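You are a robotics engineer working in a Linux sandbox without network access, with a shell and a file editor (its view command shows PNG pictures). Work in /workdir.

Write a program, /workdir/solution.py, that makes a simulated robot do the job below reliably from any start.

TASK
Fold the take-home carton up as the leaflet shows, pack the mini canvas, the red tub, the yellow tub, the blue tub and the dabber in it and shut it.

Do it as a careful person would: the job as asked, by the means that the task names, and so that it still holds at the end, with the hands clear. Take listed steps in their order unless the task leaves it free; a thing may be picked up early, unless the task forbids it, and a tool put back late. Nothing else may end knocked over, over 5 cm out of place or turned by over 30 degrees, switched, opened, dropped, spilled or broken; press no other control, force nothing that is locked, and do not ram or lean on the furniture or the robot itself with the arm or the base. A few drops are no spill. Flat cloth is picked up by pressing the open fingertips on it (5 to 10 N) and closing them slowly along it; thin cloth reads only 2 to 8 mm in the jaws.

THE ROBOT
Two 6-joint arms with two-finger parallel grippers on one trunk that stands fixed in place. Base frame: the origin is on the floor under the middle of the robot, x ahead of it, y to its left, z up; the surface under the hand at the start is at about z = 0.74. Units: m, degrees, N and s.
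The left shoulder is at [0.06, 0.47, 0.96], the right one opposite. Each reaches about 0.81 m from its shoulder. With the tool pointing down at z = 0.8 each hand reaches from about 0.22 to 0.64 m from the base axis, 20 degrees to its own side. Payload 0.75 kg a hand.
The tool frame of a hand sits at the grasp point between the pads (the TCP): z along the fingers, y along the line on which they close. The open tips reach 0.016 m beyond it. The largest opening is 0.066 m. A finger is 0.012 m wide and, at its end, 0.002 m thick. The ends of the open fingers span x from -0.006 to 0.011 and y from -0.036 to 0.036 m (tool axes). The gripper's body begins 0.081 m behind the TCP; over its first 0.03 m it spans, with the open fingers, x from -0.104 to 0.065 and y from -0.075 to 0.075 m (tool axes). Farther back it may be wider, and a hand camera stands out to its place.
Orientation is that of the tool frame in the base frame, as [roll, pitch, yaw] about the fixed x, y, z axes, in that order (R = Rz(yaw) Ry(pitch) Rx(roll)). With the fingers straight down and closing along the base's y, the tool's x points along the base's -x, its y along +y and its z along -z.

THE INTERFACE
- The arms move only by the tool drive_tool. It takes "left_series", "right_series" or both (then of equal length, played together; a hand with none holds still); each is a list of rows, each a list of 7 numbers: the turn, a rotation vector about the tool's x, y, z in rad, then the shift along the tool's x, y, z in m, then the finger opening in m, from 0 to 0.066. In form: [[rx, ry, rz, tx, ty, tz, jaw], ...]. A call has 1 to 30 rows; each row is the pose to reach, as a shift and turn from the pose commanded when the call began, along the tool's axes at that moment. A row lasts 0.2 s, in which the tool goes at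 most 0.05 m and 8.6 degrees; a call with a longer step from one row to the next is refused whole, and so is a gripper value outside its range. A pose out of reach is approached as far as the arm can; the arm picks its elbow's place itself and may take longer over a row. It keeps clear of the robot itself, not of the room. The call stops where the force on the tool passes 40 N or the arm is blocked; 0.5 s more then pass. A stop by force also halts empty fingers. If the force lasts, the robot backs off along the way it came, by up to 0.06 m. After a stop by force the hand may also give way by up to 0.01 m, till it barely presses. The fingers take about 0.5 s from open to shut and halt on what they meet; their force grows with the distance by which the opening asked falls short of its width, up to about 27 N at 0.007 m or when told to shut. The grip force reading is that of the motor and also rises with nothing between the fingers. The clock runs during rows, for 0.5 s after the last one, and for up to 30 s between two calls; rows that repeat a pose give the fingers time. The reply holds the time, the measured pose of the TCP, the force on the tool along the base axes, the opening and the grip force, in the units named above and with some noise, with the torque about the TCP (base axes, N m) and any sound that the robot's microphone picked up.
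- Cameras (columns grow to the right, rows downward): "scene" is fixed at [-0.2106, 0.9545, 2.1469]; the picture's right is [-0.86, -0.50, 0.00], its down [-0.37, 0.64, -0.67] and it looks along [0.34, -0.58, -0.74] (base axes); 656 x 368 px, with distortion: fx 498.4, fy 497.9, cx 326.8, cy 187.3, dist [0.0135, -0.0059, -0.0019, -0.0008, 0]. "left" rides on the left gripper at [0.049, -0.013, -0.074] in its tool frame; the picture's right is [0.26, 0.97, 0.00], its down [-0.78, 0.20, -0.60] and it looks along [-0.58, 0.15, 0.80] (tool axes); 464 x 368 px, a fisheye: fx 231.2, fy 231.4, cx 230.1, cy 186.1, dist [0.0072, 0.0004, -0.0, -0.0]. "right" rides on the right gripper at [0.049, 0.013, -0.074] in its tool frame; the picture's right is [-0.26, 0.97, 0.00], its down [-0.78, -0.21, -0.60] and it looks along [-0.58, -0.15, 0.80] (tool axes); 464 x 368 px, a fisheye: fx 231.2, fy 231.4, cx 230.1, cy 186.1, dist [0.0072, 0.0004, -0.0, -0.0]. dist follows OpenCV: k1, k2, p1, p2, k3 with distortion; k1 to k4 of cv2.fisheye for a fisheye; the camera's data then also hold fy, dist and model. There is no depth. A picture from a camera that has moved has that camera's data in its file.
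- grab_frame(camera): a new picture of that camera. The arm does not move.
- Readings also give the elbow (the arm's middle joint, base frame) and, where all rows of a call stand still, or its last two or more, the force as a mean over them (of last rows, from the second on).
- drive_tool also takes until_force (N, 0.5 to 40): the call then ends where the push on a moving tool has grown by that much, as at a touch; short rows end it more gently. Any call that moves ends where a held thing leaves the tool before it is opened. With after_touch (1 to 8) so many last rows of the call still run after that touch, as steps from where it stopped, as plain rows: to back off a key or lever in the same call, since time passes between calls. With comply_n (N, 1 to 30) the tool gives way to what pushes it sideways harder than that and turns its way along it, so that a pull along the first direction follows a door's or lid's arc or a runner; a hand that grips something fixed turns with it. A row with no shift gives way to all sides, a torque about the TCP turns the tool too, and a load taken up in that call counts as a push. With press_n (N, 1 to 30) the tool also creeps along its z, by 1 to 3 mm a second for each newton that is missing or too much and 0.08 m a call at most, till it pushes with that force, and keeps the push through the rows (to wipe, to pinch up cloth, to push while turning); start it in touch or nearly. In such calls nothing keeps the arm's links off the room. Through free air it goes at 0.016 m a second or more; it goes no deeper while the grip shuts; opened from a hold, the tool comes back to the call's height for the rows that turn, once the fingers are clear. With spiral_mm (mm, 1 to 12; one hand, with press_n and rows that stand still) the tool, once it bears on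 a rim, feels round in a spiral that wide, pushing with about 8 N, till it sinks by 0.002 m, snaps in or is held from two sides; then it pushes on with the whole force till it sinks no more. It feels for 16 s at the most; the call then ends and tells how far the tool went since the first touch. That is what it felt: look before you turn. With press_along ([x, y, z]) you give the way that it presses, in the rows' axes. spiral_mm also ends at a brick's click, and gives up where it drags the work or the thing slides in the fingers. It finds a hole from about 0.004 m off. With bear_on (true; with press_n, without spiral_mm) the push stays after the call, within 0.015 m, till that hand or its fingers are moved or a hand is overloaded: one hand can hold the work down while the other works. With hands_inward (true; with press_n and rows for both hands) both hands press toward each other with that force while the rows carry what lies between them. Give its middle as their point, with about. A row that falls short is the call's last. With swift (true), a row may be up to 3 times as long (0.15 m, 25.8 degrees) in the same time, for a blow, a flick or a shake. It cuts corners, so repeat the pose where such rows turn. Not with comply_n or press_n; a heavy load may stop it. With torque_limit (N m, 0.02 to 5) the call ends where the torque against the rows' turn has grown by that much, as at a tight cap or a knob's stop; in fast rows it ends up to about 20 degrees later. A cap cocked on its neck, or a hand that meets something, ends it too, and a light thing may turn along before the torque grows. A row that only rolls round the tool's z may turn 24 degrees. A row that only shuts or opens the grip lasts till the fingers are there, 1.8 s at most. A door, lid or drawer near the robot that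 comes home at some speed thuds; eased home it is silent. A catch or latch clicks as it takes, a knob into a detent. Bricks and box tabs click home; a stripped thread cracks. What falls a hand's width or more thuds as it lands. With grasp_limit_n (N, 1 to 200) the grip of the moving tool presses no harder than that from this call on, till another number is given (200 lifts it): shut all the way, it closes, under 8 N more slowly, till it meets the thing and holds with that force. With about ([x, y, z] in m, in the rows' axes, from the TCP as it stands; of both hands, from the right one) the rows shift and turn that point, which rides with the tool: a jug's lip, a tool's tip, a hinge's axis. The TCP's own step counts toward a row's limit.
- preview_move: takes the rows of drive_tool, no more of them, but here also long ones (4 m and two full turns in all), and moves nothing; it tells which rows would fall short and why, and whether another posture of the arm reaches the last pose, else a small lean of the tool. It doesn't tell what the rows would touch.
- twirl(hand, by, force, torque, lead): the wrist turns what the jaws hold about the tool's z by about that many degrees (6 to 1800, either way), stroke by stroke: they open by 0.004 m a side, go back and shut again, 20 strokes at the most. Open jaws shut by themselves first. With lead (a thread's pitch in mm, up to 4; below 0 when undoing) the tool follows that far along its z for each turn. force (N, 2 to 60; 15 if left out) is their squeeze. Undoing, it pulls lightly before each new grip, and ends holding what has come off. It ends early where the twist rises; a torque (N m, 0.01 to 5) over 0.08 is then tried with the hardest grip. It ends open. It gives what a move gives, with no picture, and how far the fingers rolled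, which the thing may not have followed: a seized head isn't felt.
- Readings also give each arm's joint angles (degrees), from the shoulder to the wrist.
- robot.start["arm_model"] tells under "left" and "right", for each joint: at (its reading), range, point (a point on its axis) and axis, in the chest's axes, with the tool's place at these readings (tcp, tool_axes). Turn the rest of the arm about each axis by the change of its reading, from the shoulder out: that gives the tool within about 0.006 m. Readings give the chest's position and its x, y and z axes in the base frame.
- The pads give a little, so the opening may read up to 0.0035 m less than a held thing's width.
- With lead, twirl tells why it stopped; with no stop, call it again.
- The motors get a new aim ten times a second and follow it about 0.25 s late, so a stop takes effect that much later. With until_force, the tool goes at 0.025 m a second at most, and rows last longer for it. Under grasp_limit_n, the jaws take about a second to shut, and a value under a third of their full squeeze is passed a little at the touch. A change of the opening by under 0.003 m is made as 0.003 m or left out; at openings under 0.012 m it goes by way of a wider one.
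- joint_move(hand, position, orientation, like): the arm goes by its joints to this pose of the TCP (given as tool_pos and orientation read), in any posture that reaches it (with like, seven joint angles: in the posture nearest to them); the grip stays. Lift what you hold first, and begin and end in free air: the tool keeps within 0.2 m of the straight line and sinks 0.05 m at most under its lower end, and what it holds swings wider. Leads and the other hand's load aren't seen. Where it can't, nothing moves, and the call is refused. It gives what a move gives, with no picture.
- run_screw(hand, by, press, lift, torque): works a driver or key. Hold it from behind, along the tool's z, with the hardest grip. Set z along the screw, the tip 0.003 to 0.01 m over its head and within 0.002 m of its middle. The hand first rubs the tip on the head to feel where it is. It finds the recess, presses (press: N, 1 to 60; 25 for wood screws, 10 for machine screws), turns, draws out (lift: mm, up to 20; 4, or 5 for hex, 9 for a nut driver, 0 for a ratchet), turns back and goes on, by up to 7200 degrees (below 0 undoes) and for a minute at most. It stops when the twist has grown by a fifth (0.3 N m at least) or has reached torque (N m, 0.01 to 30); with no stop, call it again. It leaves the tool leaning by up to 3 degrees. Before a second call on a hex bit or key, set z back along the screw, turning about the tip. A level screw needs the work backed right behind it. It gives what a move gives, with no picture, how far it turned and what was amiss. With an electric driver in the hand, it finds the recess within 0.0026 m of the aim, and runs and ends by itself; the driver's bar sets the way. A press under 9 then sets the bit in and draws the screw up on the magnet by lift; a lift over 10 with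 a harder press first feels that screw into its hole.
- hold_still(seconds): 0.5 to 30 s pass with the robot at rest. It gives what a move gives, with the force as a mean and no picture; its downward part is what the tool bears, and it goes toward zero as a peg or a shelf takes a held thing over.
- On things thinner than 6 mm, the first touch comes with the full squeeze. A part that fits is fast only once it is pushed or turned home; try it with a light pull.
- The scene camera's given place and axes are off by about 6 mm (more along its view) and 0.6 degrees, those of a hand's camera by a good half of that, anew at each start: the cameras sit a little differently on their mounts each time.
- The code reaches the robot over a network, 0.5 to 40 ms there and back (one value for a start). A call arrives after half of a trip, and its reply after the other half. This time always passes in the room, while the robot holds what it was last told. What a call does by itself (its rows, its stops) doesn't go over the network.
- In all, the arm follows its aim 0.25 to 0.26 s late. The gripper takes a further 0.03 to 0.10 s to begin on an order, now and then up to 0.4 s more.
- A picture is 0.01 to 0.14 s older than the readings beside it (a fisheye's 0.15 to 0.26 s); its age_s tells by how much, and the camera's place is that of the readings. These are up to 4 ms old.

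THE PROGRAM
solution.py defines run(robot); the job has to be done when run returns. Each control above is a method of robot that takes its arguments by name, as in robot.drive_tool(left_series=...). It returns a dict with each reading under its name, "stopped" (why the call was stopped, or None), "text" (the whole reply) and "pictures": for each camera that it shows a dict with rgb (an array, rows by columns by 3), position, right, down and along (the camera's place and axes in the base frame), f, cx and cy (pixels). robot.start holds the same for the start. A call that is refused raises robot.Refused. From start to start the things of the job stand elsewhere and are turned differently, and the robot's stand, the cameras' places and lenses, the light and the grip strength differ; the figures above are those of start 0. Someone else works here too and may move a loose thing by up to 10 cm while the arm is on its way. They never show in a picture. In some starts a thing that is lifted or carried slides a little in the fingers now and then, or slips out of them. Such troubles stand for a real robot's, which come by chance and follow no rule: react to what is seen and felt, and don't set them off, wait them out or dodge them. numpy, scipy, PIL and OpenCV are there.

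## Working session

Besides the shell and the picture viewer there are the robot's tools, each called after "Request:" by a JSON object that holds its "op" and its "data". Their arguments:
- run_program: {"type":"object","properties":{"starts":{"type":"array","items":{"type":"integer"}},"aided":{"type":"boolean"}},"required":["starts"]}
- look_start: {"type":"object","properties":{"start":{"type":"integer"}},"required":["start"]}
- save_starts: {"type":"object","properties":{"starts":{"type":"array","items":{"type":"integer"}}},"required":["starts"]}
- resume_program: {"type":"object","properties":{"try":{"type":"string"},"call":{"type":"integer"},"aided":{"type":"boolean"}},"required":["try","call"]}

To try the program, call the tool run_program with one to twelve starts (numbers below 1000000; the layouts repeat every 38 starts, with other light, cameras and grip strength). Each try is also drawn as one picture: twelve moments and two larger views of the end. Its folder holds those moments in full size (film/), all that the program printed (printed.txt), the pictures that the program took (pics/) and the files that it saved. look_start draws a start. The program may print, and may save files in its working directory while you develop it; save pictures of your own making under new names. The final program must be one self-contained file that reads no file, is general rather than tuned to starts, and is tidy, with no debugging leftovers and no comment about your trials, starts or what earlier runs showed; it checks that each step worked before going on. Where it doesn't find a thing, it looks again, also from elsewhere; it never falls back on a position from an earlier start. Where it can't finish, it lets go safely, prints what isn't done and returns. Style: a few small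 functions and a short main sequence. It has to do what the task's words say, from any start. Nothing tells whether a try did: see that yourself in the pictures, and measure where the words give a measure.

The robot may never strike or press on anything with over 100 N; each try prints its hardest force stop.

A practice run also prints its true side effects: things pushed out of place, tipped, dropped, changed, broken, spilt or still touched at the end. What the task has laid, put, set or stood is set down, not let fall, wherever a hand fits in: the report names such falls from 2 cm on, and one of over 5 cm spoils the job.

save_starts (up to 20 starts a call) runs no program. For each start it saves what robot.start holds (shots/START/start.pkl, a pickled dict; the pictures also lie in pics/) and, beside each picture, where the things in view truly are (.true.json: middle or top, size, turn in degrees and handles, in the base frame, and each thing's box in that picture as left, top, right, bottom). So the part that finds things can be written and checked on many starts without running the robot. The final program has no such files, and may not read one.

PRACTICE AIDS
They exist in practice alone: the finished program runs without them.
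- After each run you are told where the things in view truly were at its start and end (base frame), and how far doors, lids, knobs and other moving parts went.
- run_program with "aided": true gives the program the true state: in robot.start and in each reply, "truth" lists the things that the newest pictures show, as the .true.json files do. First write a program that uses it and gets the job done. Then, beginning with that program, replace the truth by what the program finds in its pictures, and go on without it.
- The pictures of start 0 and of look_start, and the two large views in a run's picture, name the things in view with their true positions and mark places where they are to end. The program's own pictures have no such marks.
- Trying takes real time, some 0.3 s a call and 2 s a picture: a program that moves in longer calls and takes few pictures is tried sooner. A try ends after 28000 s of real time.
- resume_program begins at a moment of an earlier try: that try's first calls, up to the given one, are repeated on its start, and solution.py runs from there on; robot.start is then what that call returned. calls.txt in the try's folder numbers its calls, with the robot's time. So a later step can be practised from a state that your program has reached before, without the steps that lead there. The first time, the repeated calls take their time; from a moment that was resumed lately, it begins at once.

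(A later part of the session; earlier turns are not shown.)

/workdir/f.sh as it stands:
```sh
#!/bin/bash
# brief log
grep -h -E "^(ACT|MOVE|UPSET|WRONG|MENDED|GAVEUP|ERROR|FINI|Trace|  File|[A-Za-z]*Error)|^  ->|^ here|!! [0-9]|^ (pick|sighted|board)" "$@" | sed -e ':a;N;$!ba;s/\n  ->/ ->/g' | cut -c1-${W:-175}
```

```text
truly, at the start (base frame, m): take-home carton middle [0.48, -0.109, 0.741], turned -6.0 degrees; mini canvas middle [0.686, -0.398, 0.754], turned -26.0 degrees; take-home carton inside top [0.48, -0.108, 0.743], turned -6.0 degrees; red tub middle [0.441, 0.325, 0.756], turned -79.0 degrees; yellow tub middle [0.511, 0.338, 0.756], turned -39.0 degrees; blue tub middle [0.582, 0.352, 0.756], turned 1.0 degrees; dabber middle [0.632, -0.499, 0.754], turned 64.0 degrees; take-home carton left lid wing middle [0.401, 0.14, 0.741], turned to 0.0 degrees (shut 90.0, open 0.0); take-home carton left front ear middle [0.351, -0.218, 0.741], turned to -0.0 degrees (shut 90.0, open 0.0); take-home carton front wall middle [0.466, -0.229, 0.741], turned to -0.0 degrees (shut 90.0, open 0.0); take-home carton wall top middle [0.463, -0.257, 0.741], turned to -0.0 degrees (shut 90.0, open 0.0); take-home carton left back ear middle [0.378, 0.023, 0.741], turned to 0.0 degrees (shut 90.0, open 0.0); take-home carton inner wall middle [0.46, -0.283, 0.741], turned to 0.0 degrees (shut 90.0, open 0.0); take-home carton left side middle [0.365, -0.097, 0.741], turned to -0.0 degrees (shut 90.0, open 0.0); take-home carton lid middle [0.506, 0.126, 0.741], turned to 0.0 degrees (shut 90.0, open 0.0); take-home carton back wall middle [0.493, 0.011, 0.741], turned to -0.0 degrees (shut 90.0, open 0.0)
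truly, at the end (base frame, m): take-home carton middle [0.453, -0.114, 0.742], turned 1.0 degrees; mini canvas middle [0.686, -0.398, 0.754], turned -26.0 degrees; take-home carton inside top [0.453, -0.113, 0.743], turned 1.0 degrees; red tub middle [0.441, 0.325, 0.756], turned -79.0 degrees; yellow tub middle [0.511, 0.338, 0.756], turned -39.0 degrees; blue tub middle [0.582, 0.352, 0.756], turned 1.0 degrees; dabber middle [0.632, -0.499, 0.754], turned 64.0 degrees; take-home carton left front ear middle [0.387, -0.205, 0.771], turned to 98.7 degrees (shut 90.0, open 0.0); take-home carton inner wall middle [0.455, -0.212, 0.802], turned to 1.0 degrees (shut 90.0, open 0.0); take-home carton wall top middle [0.456, -0.233, 0.785], turned to 80.1 degrees (shut 90.0, open 0.0); take-home carton front wall middle [0.456, -0.223, 0.762], turned to 59.1 degrees (shut 90.0, open 0.0); take-home carton lid flap middle [0.445, 0.233, 0.742], turned to 0.0 degrees (shut 90.0, open 0.0); take-home carton left side middle [0.356, -0.117, 0.765], turned to 77.1 degrees (shut 90.0, open 0.0); tub board middle [0.518, 0.348, 0.749], turned -79.0 degrees; take-home carton left lid wing middle [0.342, 0.123, 0.742], turned to 0.0 degrees (shut 90.0, open 0.0); take-home carton lid middle [0.447, 0.122, 0.742], turned to -0.0 degrees (shut 90.0, open 0.0)
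truly, parts that move: take-home carton left lid wing turns from 90 (shut) to 0 (open) degrees: 0 at the start, 0 to 0 on the way, 0 at the end; take-home carton left front ear turns from 90 (shut) to 0 (open) degrees: -0 at the start, -21.9 to 170.9 on the way, 98.7 at the end; take-home carton front wall turns from 90 (shut) to 0 (open) degrees: -0 at the start, -0.1 to 105.6 on the way, 59.1 at the end; take-home carton wall top turns from 90 (shut) to 0 (open) degrees: -0 at the start, -1.1 to 145.8 on the way, 80.1 at the end; take-home carton left back ear turns from 90 (shut) to 0 (open) degrees: 0 at the start, -21.9 to 172 on the way, 95.9 at the end; take-home carton inner wall turns from 90 (shut) to 0 (open) degrees: 0 at the start, -3.4 to 12 on the way, 1 at the end; take-home carton left side turns from 90 (shut) to 0 (open) degrees: -0 at the start, -1.5 to 144.1 on the way, 77.1 at the end; take-home carton lid turns from 90 (shut) to 0 (open) degrees: 0 at the start, 0 to 0 on the way, -0 at the end

start 5: the program ran to its end; ended at 1106 s after 434 calls; force stops 0; side effects: none; picture: runs/041_start5/film.png
truly, at the start (base frame, m): take-home carton middle [0.474, -0.113, 0.741], turned 0.0 degrees; mini canvas middle [0.42, -0.383, 0.754], turned 2.0 degrees; take-home carton inside top [0.474, -0.111, 0.743], turned 0.0 degrees; red tub middle [0.386, 0.467, 0.756], turned 177.0 degrees; yellow tub middle [0.381, 0.395, 0.756], turned -143.0 degrees; blue tub middle [0.377, 0.324, 0.756], turned -103.0 degrees; dabber middle [0.42, -0.498, 0.754], turned 92.0 degrees; take-home carton left lid wing middle [0.37, 0.127, 0.741], turned to 0.0 degrees (shut 90.0, open 0.0); take-home carton left back ear middle [0.359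, 0.008, 0.741], turned to 0.0 degrees (shut 90.0, open 0.0); take-home carton left front ear middle [0.357, -0.235, 0.741], turned to -0.0 degrees (shut 90.0, open 0.0); take-home carton lid middle [0.475, 0.123, 0.741], turned to 0.0 degrees (shut 90.0, open 0.0); take-home carton left side middle [0.358, -0.112, 0.741], turned to 0.0 degrees (shut 90.0, open 0.0); take-home carton front wall middle [0.473, -0.234, 0.741], turned to -0.0 degrees (shut 90.0, open 0.0); take-home carton wall top middle [0.472, -0.261, 0.741], turned to -0.0 degrees (shut 90.0, open 0.0); take-home carton back wall middle [0.475, 0.008, 0.741], turned to -0.0 degrees (shut 90.0, open 0.0); take-home carton lid flap middle [0.476, 0.234, 0.741], turned to 0.0 degrees (shut 90.0, open 0.0)
truly, at the end (base frame, m): take-home carton middle [0.424, -0.101, 0.741], turned 35.0 degrees; mini canvas middle [0.42, -0.39, 0.754], turned 2.0 degrees; take-home carton inside top [0.423, -0.1, 0.743], turned 35.0 degrees; red tub middle [0.385, 0.475, 0.756], turned 179.0 degrees; yellow tub middle [0.383, 0.403, 0.756], turned -141.0 degrees; blue tub middle [0.382, 0.331, 0.756], turned -101.0 degrees; dabber middle [0.42, -0.505, 0.754], turned 92.0 degrees; take-home carton left side middle [0.342, -0.157, 0.765], turned to 72.2 degrees (shut 90.0, open 0.0); take-home carton lid flap middle [0.227, 0.185, 0.741], turned to -0.0 degrees (shut 90.0, open 0.0); take-home carton left front ear middle [0.422, -0.225, 0.773], turned to 75.6 degrees (shut 90.0, open 0.0); take-home carton left back ear middle [0.272, -0.06, 0.763], turned to -7.1 degrees (shut 90.0, open 0.0); take-home carton right lid wing middle [0.375, 0.156, 0.742], turned to 0.2 degrees (shut 90.0, open 0.0); take-home carton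 lid middle [0.29, 0.094, 0.741], turned to -0.0 degrees (shut 90.0, open 0.0); take-home carton left lid wing middle [0.201, 0.036, 0.742], turned to 0.0 degrees (shut 90.0, open 0.0); take-home carton right back ear middle [0.432, 0.014, 0.772], turned to 96.9 degrees (shut 90.0, open 0.0); tub board middle [0.391, 0.395, 0.749], turned 179.0 degrees
truly, parts that move: take-home carton left lid wing turns from 90 (shut) to 0 (open) degrees: 0 at the start, 0 to 0 on the way, 0 at the end; take-home carton left back ear turns from 90 (shut) to 0 (open) degrees: 0 at the start, -24.2 to 0.1 on the way, -7.1 at the end; take-home carton left front ear turns from 90 (shut) to 0 (open) degrees: -0 at the start, -8.9 to 138.1 on the way, 75.6 at the end; take-home carton lid turns from 90 (shut) to 0 (open) degrees: 0 at the start, -0.1 to 0 on the way, -0 at the end; take-home carton left side turns from 90 (shut) to 0 (open) degrees: 0 at the start, 0 to 138.9 on the way, 72.2 at the end; take-home carton front wall turns from 90 (shut) to 0 (open) degrees: -0 at the start, -0.2 to 0.4 on the way, 0.1 at the end; take-home carton wall top turns from 90 (shut) to 0 (open) degrees: -0 at the start, -0 to 0.1 on the way, 0.1 at the end; take-home carton back wall turns from 90 (shut) to 0 (open) degrees: -0 at the start, -0.1 to 0.1 on the way, -0 at the end

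start 7: the program ran to its end; ended at 992 s after 740 calls; force stops 14, the hardest at 48 N; side effects: none; picture: runs/041_start7/film.png
truly, at the start (base frame, m): take-home carton middle [0.465, -0.055, 0.741], turned 29.0 degrees; mini canvas middle [0.42, -0.318, 0.754], turned 60.0 degrees; take-home carton inside top [0.464, -0.053, 0.743], turned 29.0 degrees; red tub middle [0.566, 0.543, 0.756], turned 127.0 degrees; yellow tub middle [0.508, 0.499, 0.756], turned 167.0 degrees; blue tub middle [0.451, 0.455, 0.756], turned -153.0 degrees; dabber middle [0.518, -0.379, 0.754], turned 150.0 degrees; take-home carton left side middle [0.364, -0.111, 0.741], turned to 0.0 degrees (shut 90.0, open 0.0); take-home carton left back ear middle [0.305, -0.007, 0.741], turned to 0.0 degrees (shut 90.0, open 0.0); take-home carton back wall middle [0.406, 0.05, 0.741], turned to -0.0 degrees (shut 90.0, open 0.0); take-home carton lid middle [0.349, 0.151, 0.741], turned to -0.0 degrees (shut 90.0, open 0.0); take-home carton left front ear middle [0.424, -0.218, 0.741], turned to -0.0 degrees (shut 90.0, open 0.0); take-home carton left lid wing middle [0.255, 0.102, 0.741], turned to 0.0 degrees (shut 90.0, open 0.0); take-home carton lid flap middle [0.295, 0.248, 0.741], turned to 0.0 degrees (shut 90.0, open 0.0); take-home carton front wall middle [0.524, -0.16, 0.741], turned to -0.0 degrees (shut 90.0, open 0.0); take-home carton right lid wing middle [0.44, 0.206, 0.741], turned to 0.0 degrees (shut 90.0, open 0.0)
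truly, at the end (base frame, m): take-home carton middle [0.524, -0.097, 0.742], turned 8.0 degrees; mini canvas middle [0.426, -0.32, 0.754], turned 62.0 degrees; red tub middle [0.566, 0.543, 0.756], turned 127.0 degrees; yellow tub middle [0.508, 0.499, 0.756], turned 167.0 degrees; blue tub middle [0.451, 0.455, 0.756], turned -153.0 degrees; dabber middle [0.525, -0.379, 0.754], turned 152.0 degrees; canvas board middle [0.479, -0.348, 0.749], turned 62.0 degrees; take-home carton left front ear middle [0.471, -0.194, 0.77], turned to 100.0 degrees (shut 90.0, open 0.0); take-home carton lid flap middle [0.474, 0.246, 0.742], turned to 0.0 degrees (shut 90.0, open 0.0); take-home carton wall top middle [0.541, -0.213, 0.786], turned to 71.0 degrees (shut 90.0, open 0.0); take-home carton inner wall middle [0.538, -0.191, 0.801], turned to 17.6 degrees (shut 90.0, open 0.0); take-home carton left lid wing middle [0.384, 0.124, 0.742], turned to 0.0 degrees (shut 90.0, open 0.0); take-home carton left side middle [0.43, -0.111, 0.765], turned to 80.8 degrees (shut 90.0, open 0.0); take-home carton front wall middle [0.54, -0.204, 0.763], turned to 61.2 degrees (shut 90.0, open 0.0); tub board middle [0.507, 0.488, 0.749], turned 127.0 degrees; take-home carton lid middle [0.49, 0.137, 0.741], turned to -0.0 degrees (shut 90.0, open 0.0)
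truly, parts that move: take-home carton left side turns from 90 (shut) to 0 (open) degrees: 0 at the start, -0.1 to 141.1 on the way, 80.8 at the end; take-home carton left back ear turns from 90 (shut) to 0 (open) degrees: 0 at the start, -13.8 to 172 on the way, 96.4 at the end; take-home carton back wall turns from 90 (shut) to 0 (open) degrees: -0 at the start, -1.2 to 0.2 on the way, 0 at the end; take-home carton lid turns from 90 (shut) to 0 (open) degrees: -0 at the start, -0.3 to -0 on the way, -0 at the end; take-home carton left front ear turns from 90 (shut) to 0 (open) degrees: -0 at the start, -13.8 to 170.8 on the way, 100 at the end; take-home carton left lid wing turns from 90 (shut) to 0 (open) degrees: 0 at the start, 0 to 0 on the way, 0 at the end; take-home carton lid flap turns from 90 (shut) to 0 (open) degrees: 0 at the start, 0 to 0 on the way, 0 at the end; take-home carton front wall turns from 90 (shut) to 0 (open) degrees: -0 at the start, -0 to 106.7 on the way, 61.2 at the end

start 8: the program ran to its end; ended at 1085 s after 777 calls; force stops 9, the hardest at 43 N; side effects: none; picture: runs/041_start8/film.png
truly, at the start (base frame, m): take-home carton middle [0.376, -0.053, 0.741], turned -5.0 degrees; mini canvas middle [0.491, -0.358, 0.754], turned 94.0 degrees; take-home carton inside top [0.376, -0.051, 0.743], turned -5.0 degrees; red tub middle [0.341, 0.435, 0.756], turned -110.0 degrees; yellow tub middle [0.408, 0.411, 0.756], turned -70.0 degrees; blue tub middle [0.476, 0.386, 0.756], turned -30.0 degrees; dabber middle [0.606, -0.355, 0.754], turned -176.0 degrees; take-home carton front wall middle [0.366, -0.173, 0.741], turned to -0.0 degrees (shut 90.0, open 0.0); take-home carton wall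 top middle [0.364, -0.201, 0.741], turned to -0.0 degrees (shut 90.0, open 0.0); take-home carton left front ear middle [0.251, -0.165, 0.741], turned to -0.0 degrees (shut 90.0, open 0.0); take-home carton inner wall middle [0.362, -0.227, 0.741], turned to 0.0 degrees (shut 90.0, open 0.0); take-home carton left side middle [0.261, -0.043, 0.741], turned to -0.0 degrees (shut 90.0, open 0.0); take-home carton right front ear middle [0.481, -0.185, 0.741], turned to -0.0 degrees (shut 90.0, open 0.0); take-home carton right side middle [0.492, -0.063, 0.741], turned to 0.0 degrees (shut 90.0, open 0.0); take-home carton left lid wing middle [0.291, 0.194, 0.741], turned to 0.0 degrees (shut 90.0, open 0.0); take-home carton lid middle [0.396, 0.182, 0.741], turned to 0.0 degrees (shut 90.0, open 0.0)
truly, at the end (base frame, m): take-home carton middle [0.393, -0.153, 0.741], turned 0.0 degrees; mini canvas middle [0.492, -0.36, 0.754], turned 95.0 degrees; take-home carton inside top [0.393, -0.151, 0.743], turned 0.0 degrees; red tub middle [0.341, 0.435, 0.756], turned -110.0 degrees; yellow tub middle [0.408, 0.411, 0.756], turned -70.0 degrees; blue tub middle [0.476, 0.386, 0.756], turned -30.0 degrees; dabber middle [0.607, -0.356, 0.754], turned -175.0 degrees; take-home carton right side middle [0.485, -0.154, 0.766], turned to 89.6 degrees (shut 90.0, open 0.0); take-home carton right back ear middle [0.459, -0.063, 0.766], turned to 95.7 degrees (shut 90.0, open 0.0); take-home carton right front ear middle [0.455, -0.247, 0.766], turned to 89.6 degrees (shut 90.0, open 0.0); take-home carton wall top middle [0.393, -0.247, 0.789], turned to 93.3 degrees (shut 90.0, open 0.0); take-home carton inner wall middle [0.393, -0.243, 0.765], turned to 85.9 degrees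 (shut 90.0, open 0.0); take-home carton front wall middle [0.393, -0.25, 0.766], turned to 89.4 degrees (shut 90.0, open 0.0); take-home carton back wall middle [0.394, -0.032, 0.741], turned to -0.0 degrees (shut 90.0, open 0.0); take-home carton left back ear middle [0.33, -0.059, 0.765], turned to 89.0 degrees (shut 90.0, open 0.0); take-home carton left side middle [0.302, -0.152, 0.766], turned to 90.8 degrees (shut 90.0, open 0.0)
truly, parts that move: take-home carton front wall turns from 90 (shut) to 0 (open) degrees: -0 at the start, -0 to 91.4 on the way, 89.4 at the end; take-home carton wall top turns from 90 (shut) to 0 (open) degrees: -0 at the start, -0.4 to 115.1 on the way, 93.3 at the end; take-home carton left front ear turns from 90 (shut) to 0 (open) degrees: -0 at the start, -19.8 to 138.7 on the way, 89.6 at the end; take-home carton inner wall turns from 90 (shut) to 0 (open) degrees: 0 at the start, -6.2 to 107 on the way, 85.9 at the end; take-home carton left side turns from 90 (shut) to 0 (open) degrees: -0 at the start, -0 to 143.3 on the way, 90.8 at the end; take-home carton right front ear turns from 90 (shut) to 0 (open) degrees: -0 at the start, -13 to 136.9 on the way, 89.6 at the end; take-home carton right side turns from 90 (shut) to 0 (open) degrees: 0 at the start, 0 to 140.8 on the way, 89.6 at the end; take-home carton left lid wing turns from 90 (shut) to 0 (open) degrees: 0 at the start, 0 to 172 on the way, 100.4 at the end

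start 9: the program ran to its end; ended at 1055 s after 829 calls; force stops 0; side effects: none; picture: runs/041_start9/film.png
truly, at the start (base frame, m): take-home carton middle [0.422, -0.07, 0.741], turned 35.0 degrees; mini canvas middle [0.543, -0.386, 0.754], turned -89.0 degrees; take-home carton inside top [0.421, -0.069, 0.743], turned 35.0 degrees; red tub middle [0.356, 0.432, 0.756], turned -88.0 degrees; yellow tub middle [0.428, 0.434, 0.756], turned -48.0 degrees; blue tub middle [0.5, 0.437, 0.756], turned -8.0 degrees; dabber middle [0.427, -0.383, 0.754], turned 1.0 degrees; take-home carton left side middle [0.327, -0.136, 0.741], turned to 0.0 degrees (shut 90.0, open 0.0); take-home carton left front ear middle [0.397, -0.236, 0.741], turned to 0.0 degrees (shut 90.0, open 0.0); take-home carton front wall middle [0.491, -0.169, 0.741], turned to -0.0 degrees (shut 90.0, open 0.0); take-home carton wall top middle [0.506, -0.191, 0.741], turned to -0.0 degrees (shut 90.0, open 0.0); take-home carton inner wall middle [0.522, -0.214, 0.741], turned to -0.0 degrees (shut 90.0, open 0.0); take-home carton left back ear middle [0.258, -0.037, 0.741], turned to 0.0 degrees (shut 90.0, open 0.0); take-home carton back wall middle [0.353, 0.029, 0.741], turned to -0.0 degrees (shut 90.0, open 0.0); take-home carton right side middle [0.517, -0.004, 0.741], turned to -0.0 degrees (shut 90.0, open 0.0); take-home carton right front ear middle [0.586, -0.104, 0.741], turned to -0.0 degrees (shut 90.0, open 0.0)
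truly, at the end (base frame, m): take-home carton middle [0.386, -0.084, 0.741], turned 2.0 degrees; take-home carton inside top [0.386, -0.083, 0.743], turned 2.0 degrees; take-home carton wall top middle [0.389, -0.178, 0.789], turned to 93.8 degrees (shut 90.0, open 0.0); take-home carton front wall middle [0.389, -0.181, 0.766], turned to 89.4 degrees (shut 90.0, open 0.0); take-home carton inner wall middle [0.389, -0.174, 0.765], turned to 85.4 degrees (shut 90.0, open 0.0); tub board middle [0.436, 0.443, 0.749], turned -88.0 degrees; canvas board middle [0.483, -0.387, 0.749], turned -89.0 degrees; take-home carton left side middle [0.294, -0.088, 0.766], turned to 90.2 degrees (shut 90.0, open 0.0); take-home carton left lid wing middle [0.302, -0.083, 0.767], turned to 99.3 degrees (shut 90.0, open 0.0); take-home carton lid middle [0.385, -0.077, 0.786], turned to 94.5 degrees (shut 90.0, open 0.0); take-home carton right side middle [0.477, -0.081, 0.766], turned to 90.4 degrees (shut 90.0, open 0.0); take-home carton back wall middle [0.382, 0.013, 0.766], turned to 87.5 degrees (shut 90.0, open 0.0); take-home carton left back ear middle [0.317, 0.006, 0.765], turned to 89.4 degrees (shut 90.0, open 0.0)
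truly, parts that move: take-home carton left side turns from 90 (shut) to 0 (open) degrees: 0 at the start, 0 to 144.7 on the way, 90.2 at the end; take-home carton left front ear turns from 90 (shut) to 0 (open) degrees: 0 at the start, -23.6 to 138.4 on the way, 89.6 at the end; take-home carton front wall turns from 90 (shut) to 0 (open) degrees: -0 at the start, -0 to 91.6 on the way, 89.4 at the end; take-home carton wall top turns from 90 (shut) to 0 (open) degrees: -0 at the start, -0.2 to 101.8 on the way, 93.8 at the end; take-home carton inner wall turns from 90 (shut) to 0 (open) degrees: -0 at the start, -0.3 to 108 on the way, 85.4 at the end; take-home carton left back ear turns from 90 (shut) to 0 (open) degrees: 0 at the start, -23.6 to 172 on the way, 89.4 at the end; take-home carton back wall turns from 90 (shut) to 0 (open) degrees: -0 at the start, -1 to 91 on the way, 87.5 at the end; take-home carton right side turns from 90 (shut) to 0 (open) degrees: -0 at the start, -0 to 136.9 on the way, 90.4 at the end

start 10: the program ran to its end; ended at 975 s after 776 calls; force stops 1, the hardest at 40 N; side effects: none; picture: runs/041_start10/film.png
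truly, at the start (base frame, m): take-home carton middle [0.393, -0.104, 0.741], turned 13.0 degrees; mini canvas middle [0.592, -0.386, 0.754], turned -63.0 degrees; take-home carton inside top [0.392, -0.102, 0.743], turned 13.0 degrees; red tub middle [0.482, 0.366, 0.756], turned -94.0 degrees; yellow tub middle [0.553, 0.362, 0.756], turned -54.0 degrees; blue tub middle [0.625, 0.357, 0.756], turned -14.0 degrees; dabber middle [0.488, -0.434, 0.754], turned 27.0 degrees; take-home carton lid flap middle [0.312, 0.234, 0.741], turned to 0.0 degrees (shut 90.0, open 0.0); take-home carton lid middle [0.338, 0.126, 0.741], turned to -0.0 degrees (shut 90.0, open 0.0); take-home carton right lid wing middle [0.44, 0.154, 0.741], turned to 0.0 degrees (shut 90.0, open 0.0); take-home carton left side middle [0.28, -0.131, 0.741], turned to 0.0 degrees (shut 90.0, open 0.0); take-home carton left lid wing middle [0.234, 0.104, 0.741], turned to 0.0 degrees (shut 90.0, open 0.0); take-home carton left front ear middle [0.309, -0.25, 0.741], turned to -0.0 degrees (shut 90.0, open 0.0); take-home carton back wall middle [0.364, 0.014, 0.741], turned to -0.0 degrees (shut 90.0, open 0.0); take-home carton right back ear middle [0.477, 0.04, 0.741], turned to 0.0 degrees (shut 90.0, open 0.0); take-home carton front wall middle [0.421, -0.221, 0.741], turned to -0.0 degrees (shut 90.0, open 0.0)
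truly, at the end (base frame, m): take-home carton middle [0.379, -0.08, 0.741], turned 1.0 degrees; take-home carton inside top [0.378, -0.078, 0.743], turned 1.0 degrees; take-home carton wall top middle [0.381, -0.174, 0.789], turned to 91.1 degrees (shut 90.0, open 0.0); take-home carton front wall middle [0.381, -0.177, 0.766], turned to 89.4 degrees (shut 90.0, open 0.0); take-home carton inner wall middle [0.381, -0.17, 0.766], turned to 88.0 degrees (shut 90.0, open 0.0); take-home carton left side middle [0.287, -0.082, 0.766], turned to 90.8 degrees (shut 90.0, open 0.0); canvas board middle [0.546, -0.41, 0.749], turned -63.0 degrees; take-home carton left lid wing middle [0.294, -0.078, 0.767], turned to 99.2 degrees (shut 90.0, open 0.0); take-home carton lid middle [0.378, -0.073, 0.786], turned to 94.5 degrees (shut 90.0, open 0.0); tub board middle [0.562, 0.369, 0.749], turned -94.0 degrees; take-home carton right side middle [0.47, -0.078, 0.766], turned to 89.6 degrees (shut 90.0, open 0.0); take-home carton back wall middle [0.376, 0.018, 0.766], turned to 87.5 degrees (shut 90.0, open 0.0); take-home carton left back ear middle [0.312, 0.012, 0.765], turned to 89.5 degrees (shut 90.0, open 0.0)
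truly, parts that move: take-home carton lid flap turns from 90 (shut) to 0 (open) degrees: 0 at the start, 0 to 119.1 on the way, 85.2 at the end; take-home carton lid turns from 90 (shut) to 0 (open) degrees: -0 at the start, -2.1 to 94.6 on the way, 94.5 at the end; take-home carton right lid wing turns from 90 (shut) to 0 (open) degrees: 0 at the start, 0 to 172 on the way, 99.6 at the end; take-home carton left side turns from 90 (shut) to 0 (open) degrees: 0 at the start, 0 to 144.7 on the way, 90.8 at the end; take-home carton left lid wing turns from 90 (shut) to 0 (open) degrees: 0 at the start, 0 to 172 on the way, 99.2 at the end; take-home carton left front ear turns from 90 (shut) to 0 (open) degrees: -0 at the start, -23.4 to 137.7 on the way, 89.6 at the end; take-home carton back wall turns from 90 (shut) to 0 (open) degrees: -0 at the start, -0.6 to 90.8 on the way, 87.5 at the end; take-home carton right back ear turns from 90 (shut) to 0 (open) degrees: 0 at the start, -6.5 to 172 on the way, 89.5 at the end

start 13: the program ran to its end; ended at 1099 s after 886 calls; force stops 4, the hardest at 45 N; side effects: none; picture: runs/041_start13/film.png
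truly, at the start (base frame, m): take-home carton middle [0.433, -0.133, 0.741], turned 15.0 degrees; mini canvas middle [0.462, -0.443, 0.754], turned -117.0 degrees; take-home carton inside top [0.433, -0.131, 0.743], turned 15.0 degrees; red tub middle [0.326, 0.466, 0.756], turned -173.0 degrees; yellow tub middle [0.335, 0.395, 0.756], turned -133.0 degrees; blue tub middle [0.344, 0.323, 0.756], turned -93.0 degrees; dabber middle [0.362, -0.386, 0.754], turned -27.0 degrees; take-home carton lid middle [0.372, 0.096, 0.741], turned to 0.0 degrees (shut 90.0, open 0.0); take-home carton left lid wing middle [0.269, 0.072, 0.741], turned to 0.0 degrees (shut 90.0, open 0.0); take-home carton left side middle [0.321, -0.162, 0.741], turned to 0.0 degrees (shut 90.0, open 0.0); take-home carton lid flap middle [0.344, 0.203, 0.741], turned to 0.0 degrees (shut 90.0, open 0.0); take-home carton left back ear middle [0.29, -0.046, 0.741], turned to 0.0 degrees (shut 90.0, open 0.0); take-home carton right lid wing middle [0.474, 0.126, 0.741], turned to 0.0 degrees (shut 90.0, open 0.0); take-home carton back wall middle [0.402, -0.016, 0.741], turned to -0.0 degrees (shut 90.0, open 0.0); take-home carton left front ear middle [0.353, -0.281, 0.741], turned to -0.0 degrees (shut 90.0, open 0.0); take-home carton front wall middle [0.464, -0.249, 0.741], turned to -0.0 degrees (shut 90.0, open 0.0)
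truly, at the end (base frame, m): take-home carton middle [0.395, -0.193, 0.742], turned -1.0 degrees; mini canvas middle [0.462, -0.448, 0.754], turned -116.0 degrees; take-home carton inside top [0.395, -0.191, 0.743], turned -1.0 degrees; red tub middle [0.326, 0.466, 0.756], turned -173.0 degrees; yellow tub middle [0.335, 0.395, 0.756], turned -133.0 degrees; blue tub middle [0.344, 0.323, 0.756], turned -93.0 degrees; dabber middle [0.361, -0.395, 0.754], turned -25.0 degrees; take-home carton lid middle [0.4, 0.044, 0.741], turned to 0.0 degrees (shut 90.0, open 0.0); take-home carton left lid wing middle [0.294, 0.049, 0.742], turned to 0.4 degrees (shut 90.0, open 0.0); take-home carton right lid wing middle [0.506, 0.044, 0.742], turned to 0.9 degrees (shut 90.0, open 0.0); take-home carton back wall middle [0.397, -0.072, 0.742], turned to -0.0 degrees (shut 90.0, open 0.0); take-home carton right back ear middle [0.462, -0.103, 0.766], turned to 94.5 degrees (shut 90.0, open 0.0); take-home carton lid flap middle [0.402, 0.155, 0.742], turned to 0.1 degrees (shut 90.0, open 0.0); take-home carton left back ear middle [0.331, -0.101, 0.766], turned to 96.2 degrees (shut 90.0, open 0.0); take-home carton right side middle [0.487, -0.195, 0.766], turned to 88.7 degrees (shut 90.0, open 0.0); take-home carton left side middle [0.303, -0.191, 0.766], turned to 89.0 degrees (shut 90.0, open 0.0)
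truly, parts that move: take-home carton lid turns from 90 (shut) to 0 (open) degrees: 0 at the start, 0 to 0.1 on the way, 0 at the end; take-home carton left lid wing turns from 90 (shut) to 0 (open) degrees: 0 at the start, 0 to 3.8 on the way, 0.4 at the end; take-home carton left side turns from 90 (shut) to 0 (open) degrees: 0 at the start, 0 to 142.9 on the way, 89 at the end; take-home carton lid flap turns from 90 (shut) to 0 (open) degrees: 0 at the start, 0 to 0.1 on the way, 0.1 at the end; take-home carton left back ear turns from 90 (shut) to 0 (open) degrees: 0 at the start, -18.5 to 172 on the way, 96.2 at the end; take-home carton right lid wing turns from 90 (shut) to 0 (open) degrees: 0 at the start, 0 to 1 on the way, 0.9 at the end; take-home carton back wall turns from 90 (shut) to 0 (open) degrees: -0 at the start, -0.5 to 0.1 on the way, -0 at the end; take-home carton left front ear turns from 90 (shut) to 0 (open) degrees: -0 at the start, -18.6 to 136.6 on the way, 89.6 at the end

start 14: the program ran to its end; ended at 1092 s after 841 calls; force stops 8, the hardest at 47 N; side effects: none; picture: runs/041_start14/film.png
truly, at the start (base frame, m): take-home carton middle [0.345, -0.093, 0.741], turned 7.0 degrees; mini canvas middle [0.345, -0.439, 0.754], turned 101.0 degrees; take-home carton inside top [0.344, -0.092, 0.743], turned 7.0 degrees; red tub middle [0.287, 0.366, 0.756], turned -84.0 degrees; yellow tub middle [0.359, 0.374, 0.756], turned -44.0 degrees; blue tub middle [0.43, 0.381, 0.756], turned -4.0 degrees; dabber middle [0.459, -0.423, 0.754], turned -169.0 degrees; take-home carton front wall middle [0.36, -0.213, 0.741], turned to -0.0 degrees (shut 90.0, open 0.0); take-home carton left side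 middle [0.23, -0.108, 0.741], turned to 0.0 degrees (shut 90.0, open 0.0); take-home carton wall top middle [0.363, -0.24, 0.741], turned to -0.0 degrees (shut 90.0, open 0.0); take-home carton left front ear middle [0.245, -0.229, 0.741], turned to -0.0 degrees (shut 90.0, open 0.0); take-home carton inner wall middle [0.367, -0.267, 0.741], turned to 0.0 degrees (shut 90.0, open 0.0); take-home carton right side middle [0.459, -0.079, 0.741], turned to 0.0 degrees (shut 90.0, open 0.0); take-home carton lid middle [0.315, 0.141, 0.741], turned to 0.0 degrees (shut 90.0, open 0.0); take-home carton right lid wing middle [0.419, 0.158, 0.741], turned to 0.0 degrees (shut 90.0, open 0.0); take-home carton lid flap middle [0.301, 0.251, 0.741], turned to 0.0 degrees (shut 90.0, open 0.0)
truly, at the end (base frame, m): take-home carton middle [0.379, -0.155, 0.742], turned -12.0 degrees; mini canvas middle [0.345, -0.439, 0.754], turned 101.0 degrees; take-home carton inside top [0.379, -0.153, 0.743], turned -12.0 degrees; red tub middle [0.287, 0.366, 0.756], turned -84.0 degrees; yellow tub middle [0.359, 0.374, 0.756], turned -44.0 degrees; blue tub middle [0.43, 0.381, 0.756], turned -4.0 degrees; dabber middle [0.459, -0.423, 0.754], turned -169.0 degrees; take-home carton wall top middle [0.359, -0.246, 0.79], turned to 82.3 degrees (shut 90.0, open 0.0); take-home carton left side middle [0.289, -0.135, 0.766], turned to 88.8 degrees (shut 90.0, open 0.0); take-home carton inner wall middle [0.36, -0.243, 0.767], turned to 96.8 degrees (shut 90.0, open 0.0); take-home carton front wall middle [0.358, -0.25, 0.766], turned to 89.4 degrees (shut 90.0, open 0.0); take-home carton left lid wing middle [0.327, 0.101, 0.742], turned to 0.0 degrees (shut 90.0, open 0.0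); take-home carton left back ear middle [0.335, -0.053, 0.766], turned to 95.8 degrees (shut 90.0, open 0.0); take-home carton right side middle [0.469, -0.175, 0.766], turned to 88.8 degrees (shut 90.0, open 0.0); take-home carton lid flap middle [0.453, 0.184, 0.742], turned to 0.1 degrees (shut 90.0, open 0.0); take-home carton right back ear middle [0.462, -0.081, 0.766], turned to 95.7 degrees (shut 90.0, open 0.0)
truly, parts that move: take-home carton front wall turns from 90 (shut) to 0 (open) degrees: -0 at the start, -0 to 91.7 on the way, 89.4 at the end; take-home carton left side turns from 90 (shut) to 0 (open) degrees: 0 at the start, 0 to 145.6 on the way, 88.8 at the end; take-home carton wall top turns from 90 (shut) to 0 (open) degrees: -0 at the start, -0 to 110.1 on the way, 82.3 at the end; take-home carton left front ear turns from 90 (shut) to 0 (open) degrees: -0 at the start, -26.1 to 137.8 on the way, 89.6 at the end; take-home carton inner wall turns from 90 (shut) to 0 (open) degrees: 0 at the start, -1.9 to 108 on the way, 96.8 at the end; take-home carton right side turns from 90 (shut) to 0 (open) degrees: 0 at the start, 0 to 137.8 on the way, 88.8 at the end; take-home carton lid turns from 90 (shut) to 0 (open) degrees: 0 at the start, -0.2 to 0.2 on the way, 0 at the end; take-home carton right lid wing turns from 90 (shut) to 0 (open) degrees: 0 at the start, 0 to 0.2 on the way, 0.2 at the end

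start 16: the program ran to its end; ended at 801 s after 582 calls; force stops 1, the hardest at 56 N; side effects: none; picture: runs/041_start16/film.png
truly, at the start (base frame, m): take-home carton middle [0.495, -0.158, 0.741], turned 17.0 degrees; mini canvas middle [0.442, -0.446, 0.754], turned 69.0 degrees; take-home carton inside top [0.494, -0.156, 0.743], turned 17.0 degrees; red tub middle [0.41, 0.275, 0.756], turned -89.0 degrees; yellow tub middle [0.482, 0.277, 0.756], turned -49.0 degrees; blue tub middle [0.554, 0.279, 0.756], turned -9.0 degrees; dabber middle [0.548, -0.492, 0.754], turned 159.0 degrees; take-home carton left side middle [0.384, -0.191, 0.741], turned to 0.0 degrees (shut 90.0, open 0.0); take-home carton left front ear middle [0.42, -0.309, 0.741], turned to -0.0 degrees (shut 90.0, open 0.0); take-home carton left back ear middle [0.349, -0.076, 0.741], turned to 0.0 degrees (shut 90.0, open 0.0); take-home carton front wall middle [0.53, -0.273, 0.741], turned to -0.0 degrees (shut 90.0, open 0.0); take-home carton back wall middle [0.46, -0.042, 0.741], turned to -0.0 degrees (shut 90.0, open 0.0); take-home carton wall top middle [0.538, -0.299, 0.741], turned to -0.0 degrees (shut 90.0, open 0.0); take-home carton left lid wing middle [0.324, 0.041, 0.741], turned to 0.0 degrees (shut 90.0, open 0.0); take-home carton lid flap middle [0.394, 0.174, 0.741], turned to 0.0 degrees (shut 90.0, open 0.0); take-home carton inner wall middle [0.546, -0.325, 0.741], turned to 0.0 degrees (shut 90.0, open 0.0)
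truly, at the end (base frame, m): take-home carton middle [0.379, -0.11, 0.742], turned 33.0 degrees; mini canvas middle [0.442, -0.446, 0.754], turned 69.0 degrees; take-home carton inside top [0.378, -0.109, 0.743], turned 33.0 degrees; red tub middle [0.409, 0.28, 0.756], turned -90.0 degrees; yellow tub middle [0.481, 0.28, 0.756], turned -50.0 degrees; blue tub middle [0.553, 0.28, 0.756], turned -10.0 degrees; dabber middle [0.548, -0.492, 0.754], turned 159.0 degrees; take-home carton left front ear middle [0.376, -0.23, 0.771], turned to 78.8 degrees (shut 90.0, open 0.0); take-home carton wall top middle [0.454, -0.224, 0.771], turned to -65.7 degrees (shut 90.0, open 0.0); take-home carton left side middle [0.298, -0.163, 0.765], turned to 78.3 degrees (shut 90.0, open 0.0); take-home carton inner wall middle [0.467, -0.243, 0.757], turned to -6.4 degrees (shut 90.0, open 0.0); take-home carton front wall middle [0.442, -0.206, 0.757], turned to 39.7 degrees (shut 90.0, open 0.0); tub board middle [0.489, 0.288, 0.749], turned -90.0 degrees; take-home carton right lid wing middle [0.336, 0.148, 0.742], turned to 0.9 degrees (shut 90.0, open 0.0); take-home carton lid flap middle [0.188, 0.18, 0.742], turned to 0.0 degrees (shut 90.0, open 0.0); canvas board middle [0.498, -0.467, 0.749], turned 69.0 degrees
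truly, parts that move: take-home carton left side turns from 90 (shut) to 0 (open) degrees: 0 at the start, -0.2 to 146.1 on the way, 78.3 at the end; take-home carton left front ear turns from 90 (shut) to 0 (open) degrees: -0 at the start, -27.4 to 160.4 on the way, 78.8 at the end; take-home carton left back ear turns from 90 (shut) to 0 (open) degrees: 0 at the start, -27.4 to 172 on the way, 95.2 at the end; take-home carton front wall turns from 90 (shut) to 0 (open) degrees: -0 at the start, -0.1 to 94.3 on the way, 39.7 at the end; take-home carton back wall turns from 90 (shut) to 0 (open) degrees: -0 at the start, -0.4 to 1 on the way, 0 at the end; take-home carton wall top turns from 90 (shut) to 0 (open) degrees: -0 at the start, -97 to 111 on the way, -65.7 at the end; take-home carton left lid wing turns from 90 (shut) to 0 (open) degrees: 0 at the start, -0.1 to 0 on the way, -0.1 at the end; take-home carton lid flap turns from 90 (shut) to 0 (open) degrees: 0 at the start, 0 to 0.1 on the way, 0 at the end
```

```bash
cd /workdir; cat > g.sh <<'EOF'
#!/bin/bash
# very brief log
W=${W:-400} ./f.sh runs/$1/log.txt | sed 's/stopped in row [0-9]* //; s/the force on the tool passed its limit/F/; s/(the readings[^)]*)//; s/; the commanded pose is now the measured one//; s/np.float64//g; s/ hand)/)/; s/\[ */[/; s/  */ /g; s/0\.\([0-9][0-9][0-9]\)/.\1/g; s/start_flap/sf/; s/^ACT //; s/fold_ear/fe/; s/the carton does not look as expected/UNEXP/' | grep -v '^ *!! [0-9]* .*F at\|^ board' | sed 's/^ here \([^;]*\);.*/ here \1/' | cut -c1-${C:-130}
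EOF
chmod +x g.sh; ./g.sh 041_start9; ./g.sh 041_start10 | head -50
```

```text
 here -96.2
MOVE slide [0.39 -0.11] 5 -> 18 t=18 [ .397 -.109] 5
sideR sf 3.3 -> 39 t=42 [.396 -.116] 5
sideR sf 5.8 -> 58 t=63 [.394 -0.12 ] 3 sideR=16(16)
sideR scoop 3.3 -> 77 t=86 [.396 -.124] 3 sideR=51(50)
sideR lay 11.1 -> 96 t=112 [.398 -.128] 3 sideR=77(78) bearR=-13(-1)
 here 0.8
MOVE carry [0.39 -0.11] 15 -> 106 t=129 [ 0.39 -.105] 15 bearR=-12(-1)
sideL sf 4.6 -> 126 t=151 [0.39 -.108] 15 bearR=-10(-1)
sideL sf 4.0 -> 145 t=173 [.393 -.108] 15 bearR=-10(-1)
sideL sf 3.7 -> 167 t=198 [.393 -0.11 ] 15 sideL=19(20) bearR=-3(-1)
sideL scoop 5.3 -> 186 t=220 [.393 -.109] 15 inner=4(nan) sideL=50(51)
sideL lay 11.9 -> 204 t=244 [.392 -0.11 ] 14 sideL=82(82) fearL=-9(-8) bearL=-13(-8)
fearR fe 8.7 -> 221 t=266 [.396 -.114] 15 fearR=76(76)
fearL fe 9.0 -> 239 t=289 [.394 -.116] 14 sideL=78(78) fearL=76(76) bearL=-8(-8)
bearR fe 7.0 -> 258 t=313 [.388 -.115] 14 sideR=72(76) bearR=96(97)
 here -10.3
MOVE carry [.405 -0.05 ] -4 -> 267 t=356 [ .407 -0.05 ] -4
bearL fe 6.4 -> 287 t=380 [.408 -.051] -5 bearL=98(97)
front sf 12.1 -> 307 t=401 [.411 -.051] -5 sideR=77(76)
front sf 12.0 -> 326 t=424 [.411 -.052] -5 front=14(14)
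front scoop 13.6 -> 345 t=446 [.412 -.054] -5 front=49(48)
front crease_lip 3.5 -> 359 t=473 [.413 -.052] -5 front=13(14) top=65(57) inner=-7(1)
front roll_front 10.5
 !! 396 heard: click, click -> 409 t=531 [.421 -.049] -3 front=80(89) top=92(94) inner=92(85) sideL=89(90) fearL=90(90) sideR=88(n
 here -55.5
MOVE carry [.365 -0.17 ] -10 -> 419 t=554 [ .362 -.172] -11 front=90(89)
wingL sf 5.9 -> 438 t=574 [.362 -0.17 ] -11
wingL sf 4.2 -> 458 t=596 [.364 -.166] -11
wingL sf 3.4 -> 479 t=618 [.364 -.164] -11 wingL=18(15)
wingL scoop 4.5 -> 499 t=642 [.366 -.161] -12 wingL=49(49)
wingL lay 8.1 -> 516 t=666 [.367 -.161] -11 wingL=100(100)
 here -29.0
MOVE carry [.385 -0.15 ] 0 -> 526 t=680 [ .388 -.151] 0
wingR sf 5.9
WRONG 534 {'wingL': -40}
WRONG 547 {'wingL': 39} -> 547 t=702 [.373 -.154] 1 wingR=7(7)
wingR scoop 6.6 -> 567 t=726 [.372 -.148] 0 wingR=50(48)
wingR lay 9.6 -> 586 t=750 [.376 -.148] 1 wingR=102(100)
flap sf 9.5 -> 606 t=772 [.377 -.144] 1 flap=25(24)
flap scoop 6.2 -> 626 t=794 [0.38 -.142] 0 flap=52(54)
flap lay 9.0 -> 643 t=817 [.379 -.141] 0 flap=66(66)
 here -25.2
MOVE carry [.385 -.085] 0 -> 652 t=831 [ .389 -.087] -1
back lift_lid 9.5 -> 669 t=851 [.396 -.086] 0 back=9(nan) flap=61(63)
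back raise_back 9.6 -> 686 t=878 [.404 -.086] 0 back=33(nan) flap=67(63)
back raise_back 10.6 -> 704 t=904 [.405 -.087] 1 sideR=92(90)
mini canvas search 4
 sighted mini canvas 0.01 [.4075 .4325 .746 ] 132 true [.543, -.386, .754] -89.0
 sighted mini canvas 0.57 [0.55 -.3875 .746 ] -90 true [.543, -.386, .754] -89.0
 sighted red tub 0.45 [.3525 .425 .746 ] 0 true [.356, .432, .756] -88.0
 sighted red tub -0.05 [.2575 -.4725 0.74 ] 0 true [.356, .432, .756] -88.0
 sighted yellow tub 0.44 [.425 .4275 .746 ] 0 true [.428, .434, .756] -48.0
 sighted yellow tub 0.01 [0.53 -.4025 .746 ] 0 true [.428, .434, .756] -48.0
 sighted blue tub 0.57 [.4975 .4325 .746 ] 0 true [0.5, .437, .756] -8.0
 sighted blue tub -0.05 [.2575 -.4725 0.74 ] 0 true [0.5, .437, .756] -8.0
 sighted dabber 0.14 [.7025 0.65 0.74 ] -174 true [.427, -.383, .754] 1.0
 sighted dabber 0.52 [.4375 -.385 .746 ] 0 true [.427, -.383, .754] 1.0 -> 707 t=908 [ .405 -.087] 1
mini canvas pick 14.5
 pick mini canvas right lean 0 take 13.6 put 14.5
 sighted mini canvas 0.71 [.548 -.3875 .746 ] -90 true [.543, -.386, .754] -89.0
 sighted mini canvas 0.66 [.548 -.3865 .746 ] -90 true [.543, -.386, .754] -89.0 -> 716 t=921 [ .405 -.087] 1
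mini canvas place 4
 sighted mini canvas 0.71 [.3731 -.1203 .7428] 0 true [0.37, -0.12, .751] 1.0 -> 725 t=930 [ .404 -.087] 0
red tub pick 6.9
 pick red tub left lean -27 take 11.3 put 9.6
 sighted red tub 0.56 [.3525 .429 .746 ] 0 true [.356, .432, .756] -88.0
 sighted red tub 0.58 [.3535 .429 .746 ] 0 true [.356, .432, .756] -88.0 -> 734 t=941 [ .404 -.087] 0
red tub place 4
 sighted red tub 0.54 [.3959 -.0797 .7428] 0 true [.392, -.075, .753] 143.0 -> 743 t=951 [ .404 -.086] 0
yellow tub pick 9.2
 pick yellow tub left lean -15 take 12.2 put 10.7
 sighted yellow tub 0.41 [.433 .4335 .746 ] 0 true [.428, .434, .756] -48.0
 sighted yellow tub 0.52 [.433 .4335 .746 ] 0 true [.428, .434, .756] -48.0 -> 752 t=963 [ .404 -.086] 0
yellow tub place 4
 sighted yellow tub 0.49 [.3575 -.0354 .7428] 0 true [.353, -.034, .753] 4.0 -> 761 t=973 [ .405 -.086] 1
blue tub pick 7.8
 pick blue tub left lean -27 take 13.8 put 10.5
 sighted blue tub 0.55 [.5055 .4365 .746 ] 0 true [0.5, .437, .756] -8.0
 sighted blue tub 0.58 [.5035 .4375 .746 ] 0 true [0.5, .437, .756] -8.0 -> 770 t=984 [ .405 -.086] 1
blue tub place 4
 sighted blue tub 0.53 [.4196 -.0304 .7428] 0 true [.416, -.029, .753] -36.0 -> 779 t=994 [ .402 -.085] 1
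dabber pick 13.7
 pick dabber right lean 0 take 14.7 put 13.7
 sighted dabber 0.66 [.4335 -.385 .746 ] 0 true [.428, -.383, .754] 1.0
 sighted dabber 0.69 [.4355 -.386 .746 ] 0 true [.428, -.383, .754] 1.0 -> 788 t=1006 [ .402 -.085] 1
dabber place 4
 sighted dabber 0.70 [.4541 -.1094 .7428] 90 true [0.45, -.111, .751] 91.0 -> 797 t=1015 [ .403 -.085] 1
lid shut 14.3 -> 827 t=1052 [.395 -.086] 3 back=90(88) lid=89(94) flap=90(85) bearL=90(89) wingL=90(nan) bearR=90(89) wingR=90(nan
FINISHED
 here -2.4
MOVE slide [0.39 -0.11] 5 -> 18 t=16 [ 0.39 -.109] 5
sideR sf 4.6 -> 39 t=38 [.387 -.116] 4
sideR sf 8.3 -> 59 t=60 [.388 -.118] 4 sideR=19(20)
sideR scoop 3.6 -> 79 t=84 [0.39 -.121] 4 sideR=53(52)
sideR lay 11.2 -> 96 t=109 [.395 -.122] 3 sideR=78(78) bearR=-13(-1)
sideL sf 3.9 -> 115 t=132 [.394 -.125] 4 sideL=20(22) bearR=-1(-1)
sideL scoop 4.1 -> 135 t=153 [.394 -.126] 4 sideL=52(53)
sideL lay 9.1 -> 152 t=175 [.393 -.128] 3 sideL=82(82) fearL=-9(-7) bearL=-13(-7)
fearR fe 6.2 -> 170 t=196 [.393 -.129] 3 fearR=75(75)
fearL fe 6.1 -> 186 t=222 [.393 -.128] 3 sideL=77(77) fearL=77(77) bearL=-8(-7)
 here -2.3
MOVE carry [.385 -0.07 ] 6 -> 196 t=237 [ .384 -0.07 ] 6
bearR fe 7.1
MENDED sideL 78 36 77.4 -> 214 t=258 [.384 -0.07 ] 6 sideL=36(nan) bearR=96(96)
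sideL scoop 2.2
WRONG 217 {'sideL': -42} -> 234 t=284 [.386 -.073] 6 sideL=83(82)
 here -2.8
MOVE carry [.405 -0.09 ] -4 -> 244 t=319 [ .408 -.091] -4
bearL fe 6.5 -> 260 t=340 [.408 -.092] -6 bearL=96(95)
front sf 10.3 -> 280 t=363 [.406 -.091] -6 front=5(6)
front scoop 13.0 -> 299 t=385 [.405 -.091] -6 front=48(47) sideR=74(74)
front crease_lip 3.8 -> 312 t=410 [.404 -.089] -7 front=13(13) top=65(60) inner=-6(1) sideL=78(77)
front roll_front 10.3
 !! 348 heard: click, click -> 360 t=466 [.421 -.082] -6 front=84(89) top=88(91) inner=94(88) sideL=90(89) fearL=91(90) sideR=89(n
 here -24.5
MOVE carry [.365 -0.17 ] -10 -> 370 t=489 [ .368 -.172] -11 front=90(89) inner=89(88)
wingL sf 4.7 -> 390 t=508 [.367 -0.17 ] -11 wingL=13(12)
wingL scoop 5.3 -> 410 t=532 [.366 -.168] -11 wingL=49(49)
wingL lay 7.6 -> 428 t=557 [.366 -.168] -11 wingL=98(100)
 here -34.2
MOVE carry [.385 -0.15 ] 0 -> 438 t=571 [ .389 -0.15 ] 0
wingR sf 5.8
WRONG 445 {'wingL': -36}
WRONG 458 {'wingL': 40} -> 458 t=592 [0.38 -.152] 2
wingR sf 3.8 -> 478 t=612 [0.38 -.146] 3 wingR=15(15)
wingR scoop 6.9 -> 499 t=635 [0.38 -.141] 2 wingR=52(50)
wingR lay 9.6 -> 518 t=659 [.384 -0.14 ] 3 wingR=102(100)
flap sf 9.6 -> 538 t=681 [.385 -.138] 3 flap=22(20)
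flap scoop 6.2 -> 558 t=703 [.385 -.136] 3 flap=50(52)
flap lay 9.0 -> 575 t=726 [.385 -.131] 2 flap=67(68)
 here -23.0
MOVE carry [.385 -.085] 0 -> 585 t=740 [ .387 -.087] -1 sideL=94(92)
back lift_lid 9.3
UPSET 589 (right): F at 40 N -> 596 t=752 [0.39 -.085] 0
back lift_lid 10.2 -> 615 t=773 [.402 -.081] 1 back=6(nan)
back raise_back 7.6 -> 634 t=799 [.402 -.075] 1 back=36(nan) sideL=88(91)
back raise_back 10.6 -> 651 t=825 [.393 -.072] -1 flap=72(67)
mini canvas search 4
 sighted mini canvas -0.01 [.5875 .365 .746 ] -48 true [.592, -.386, .754] -63.0
```

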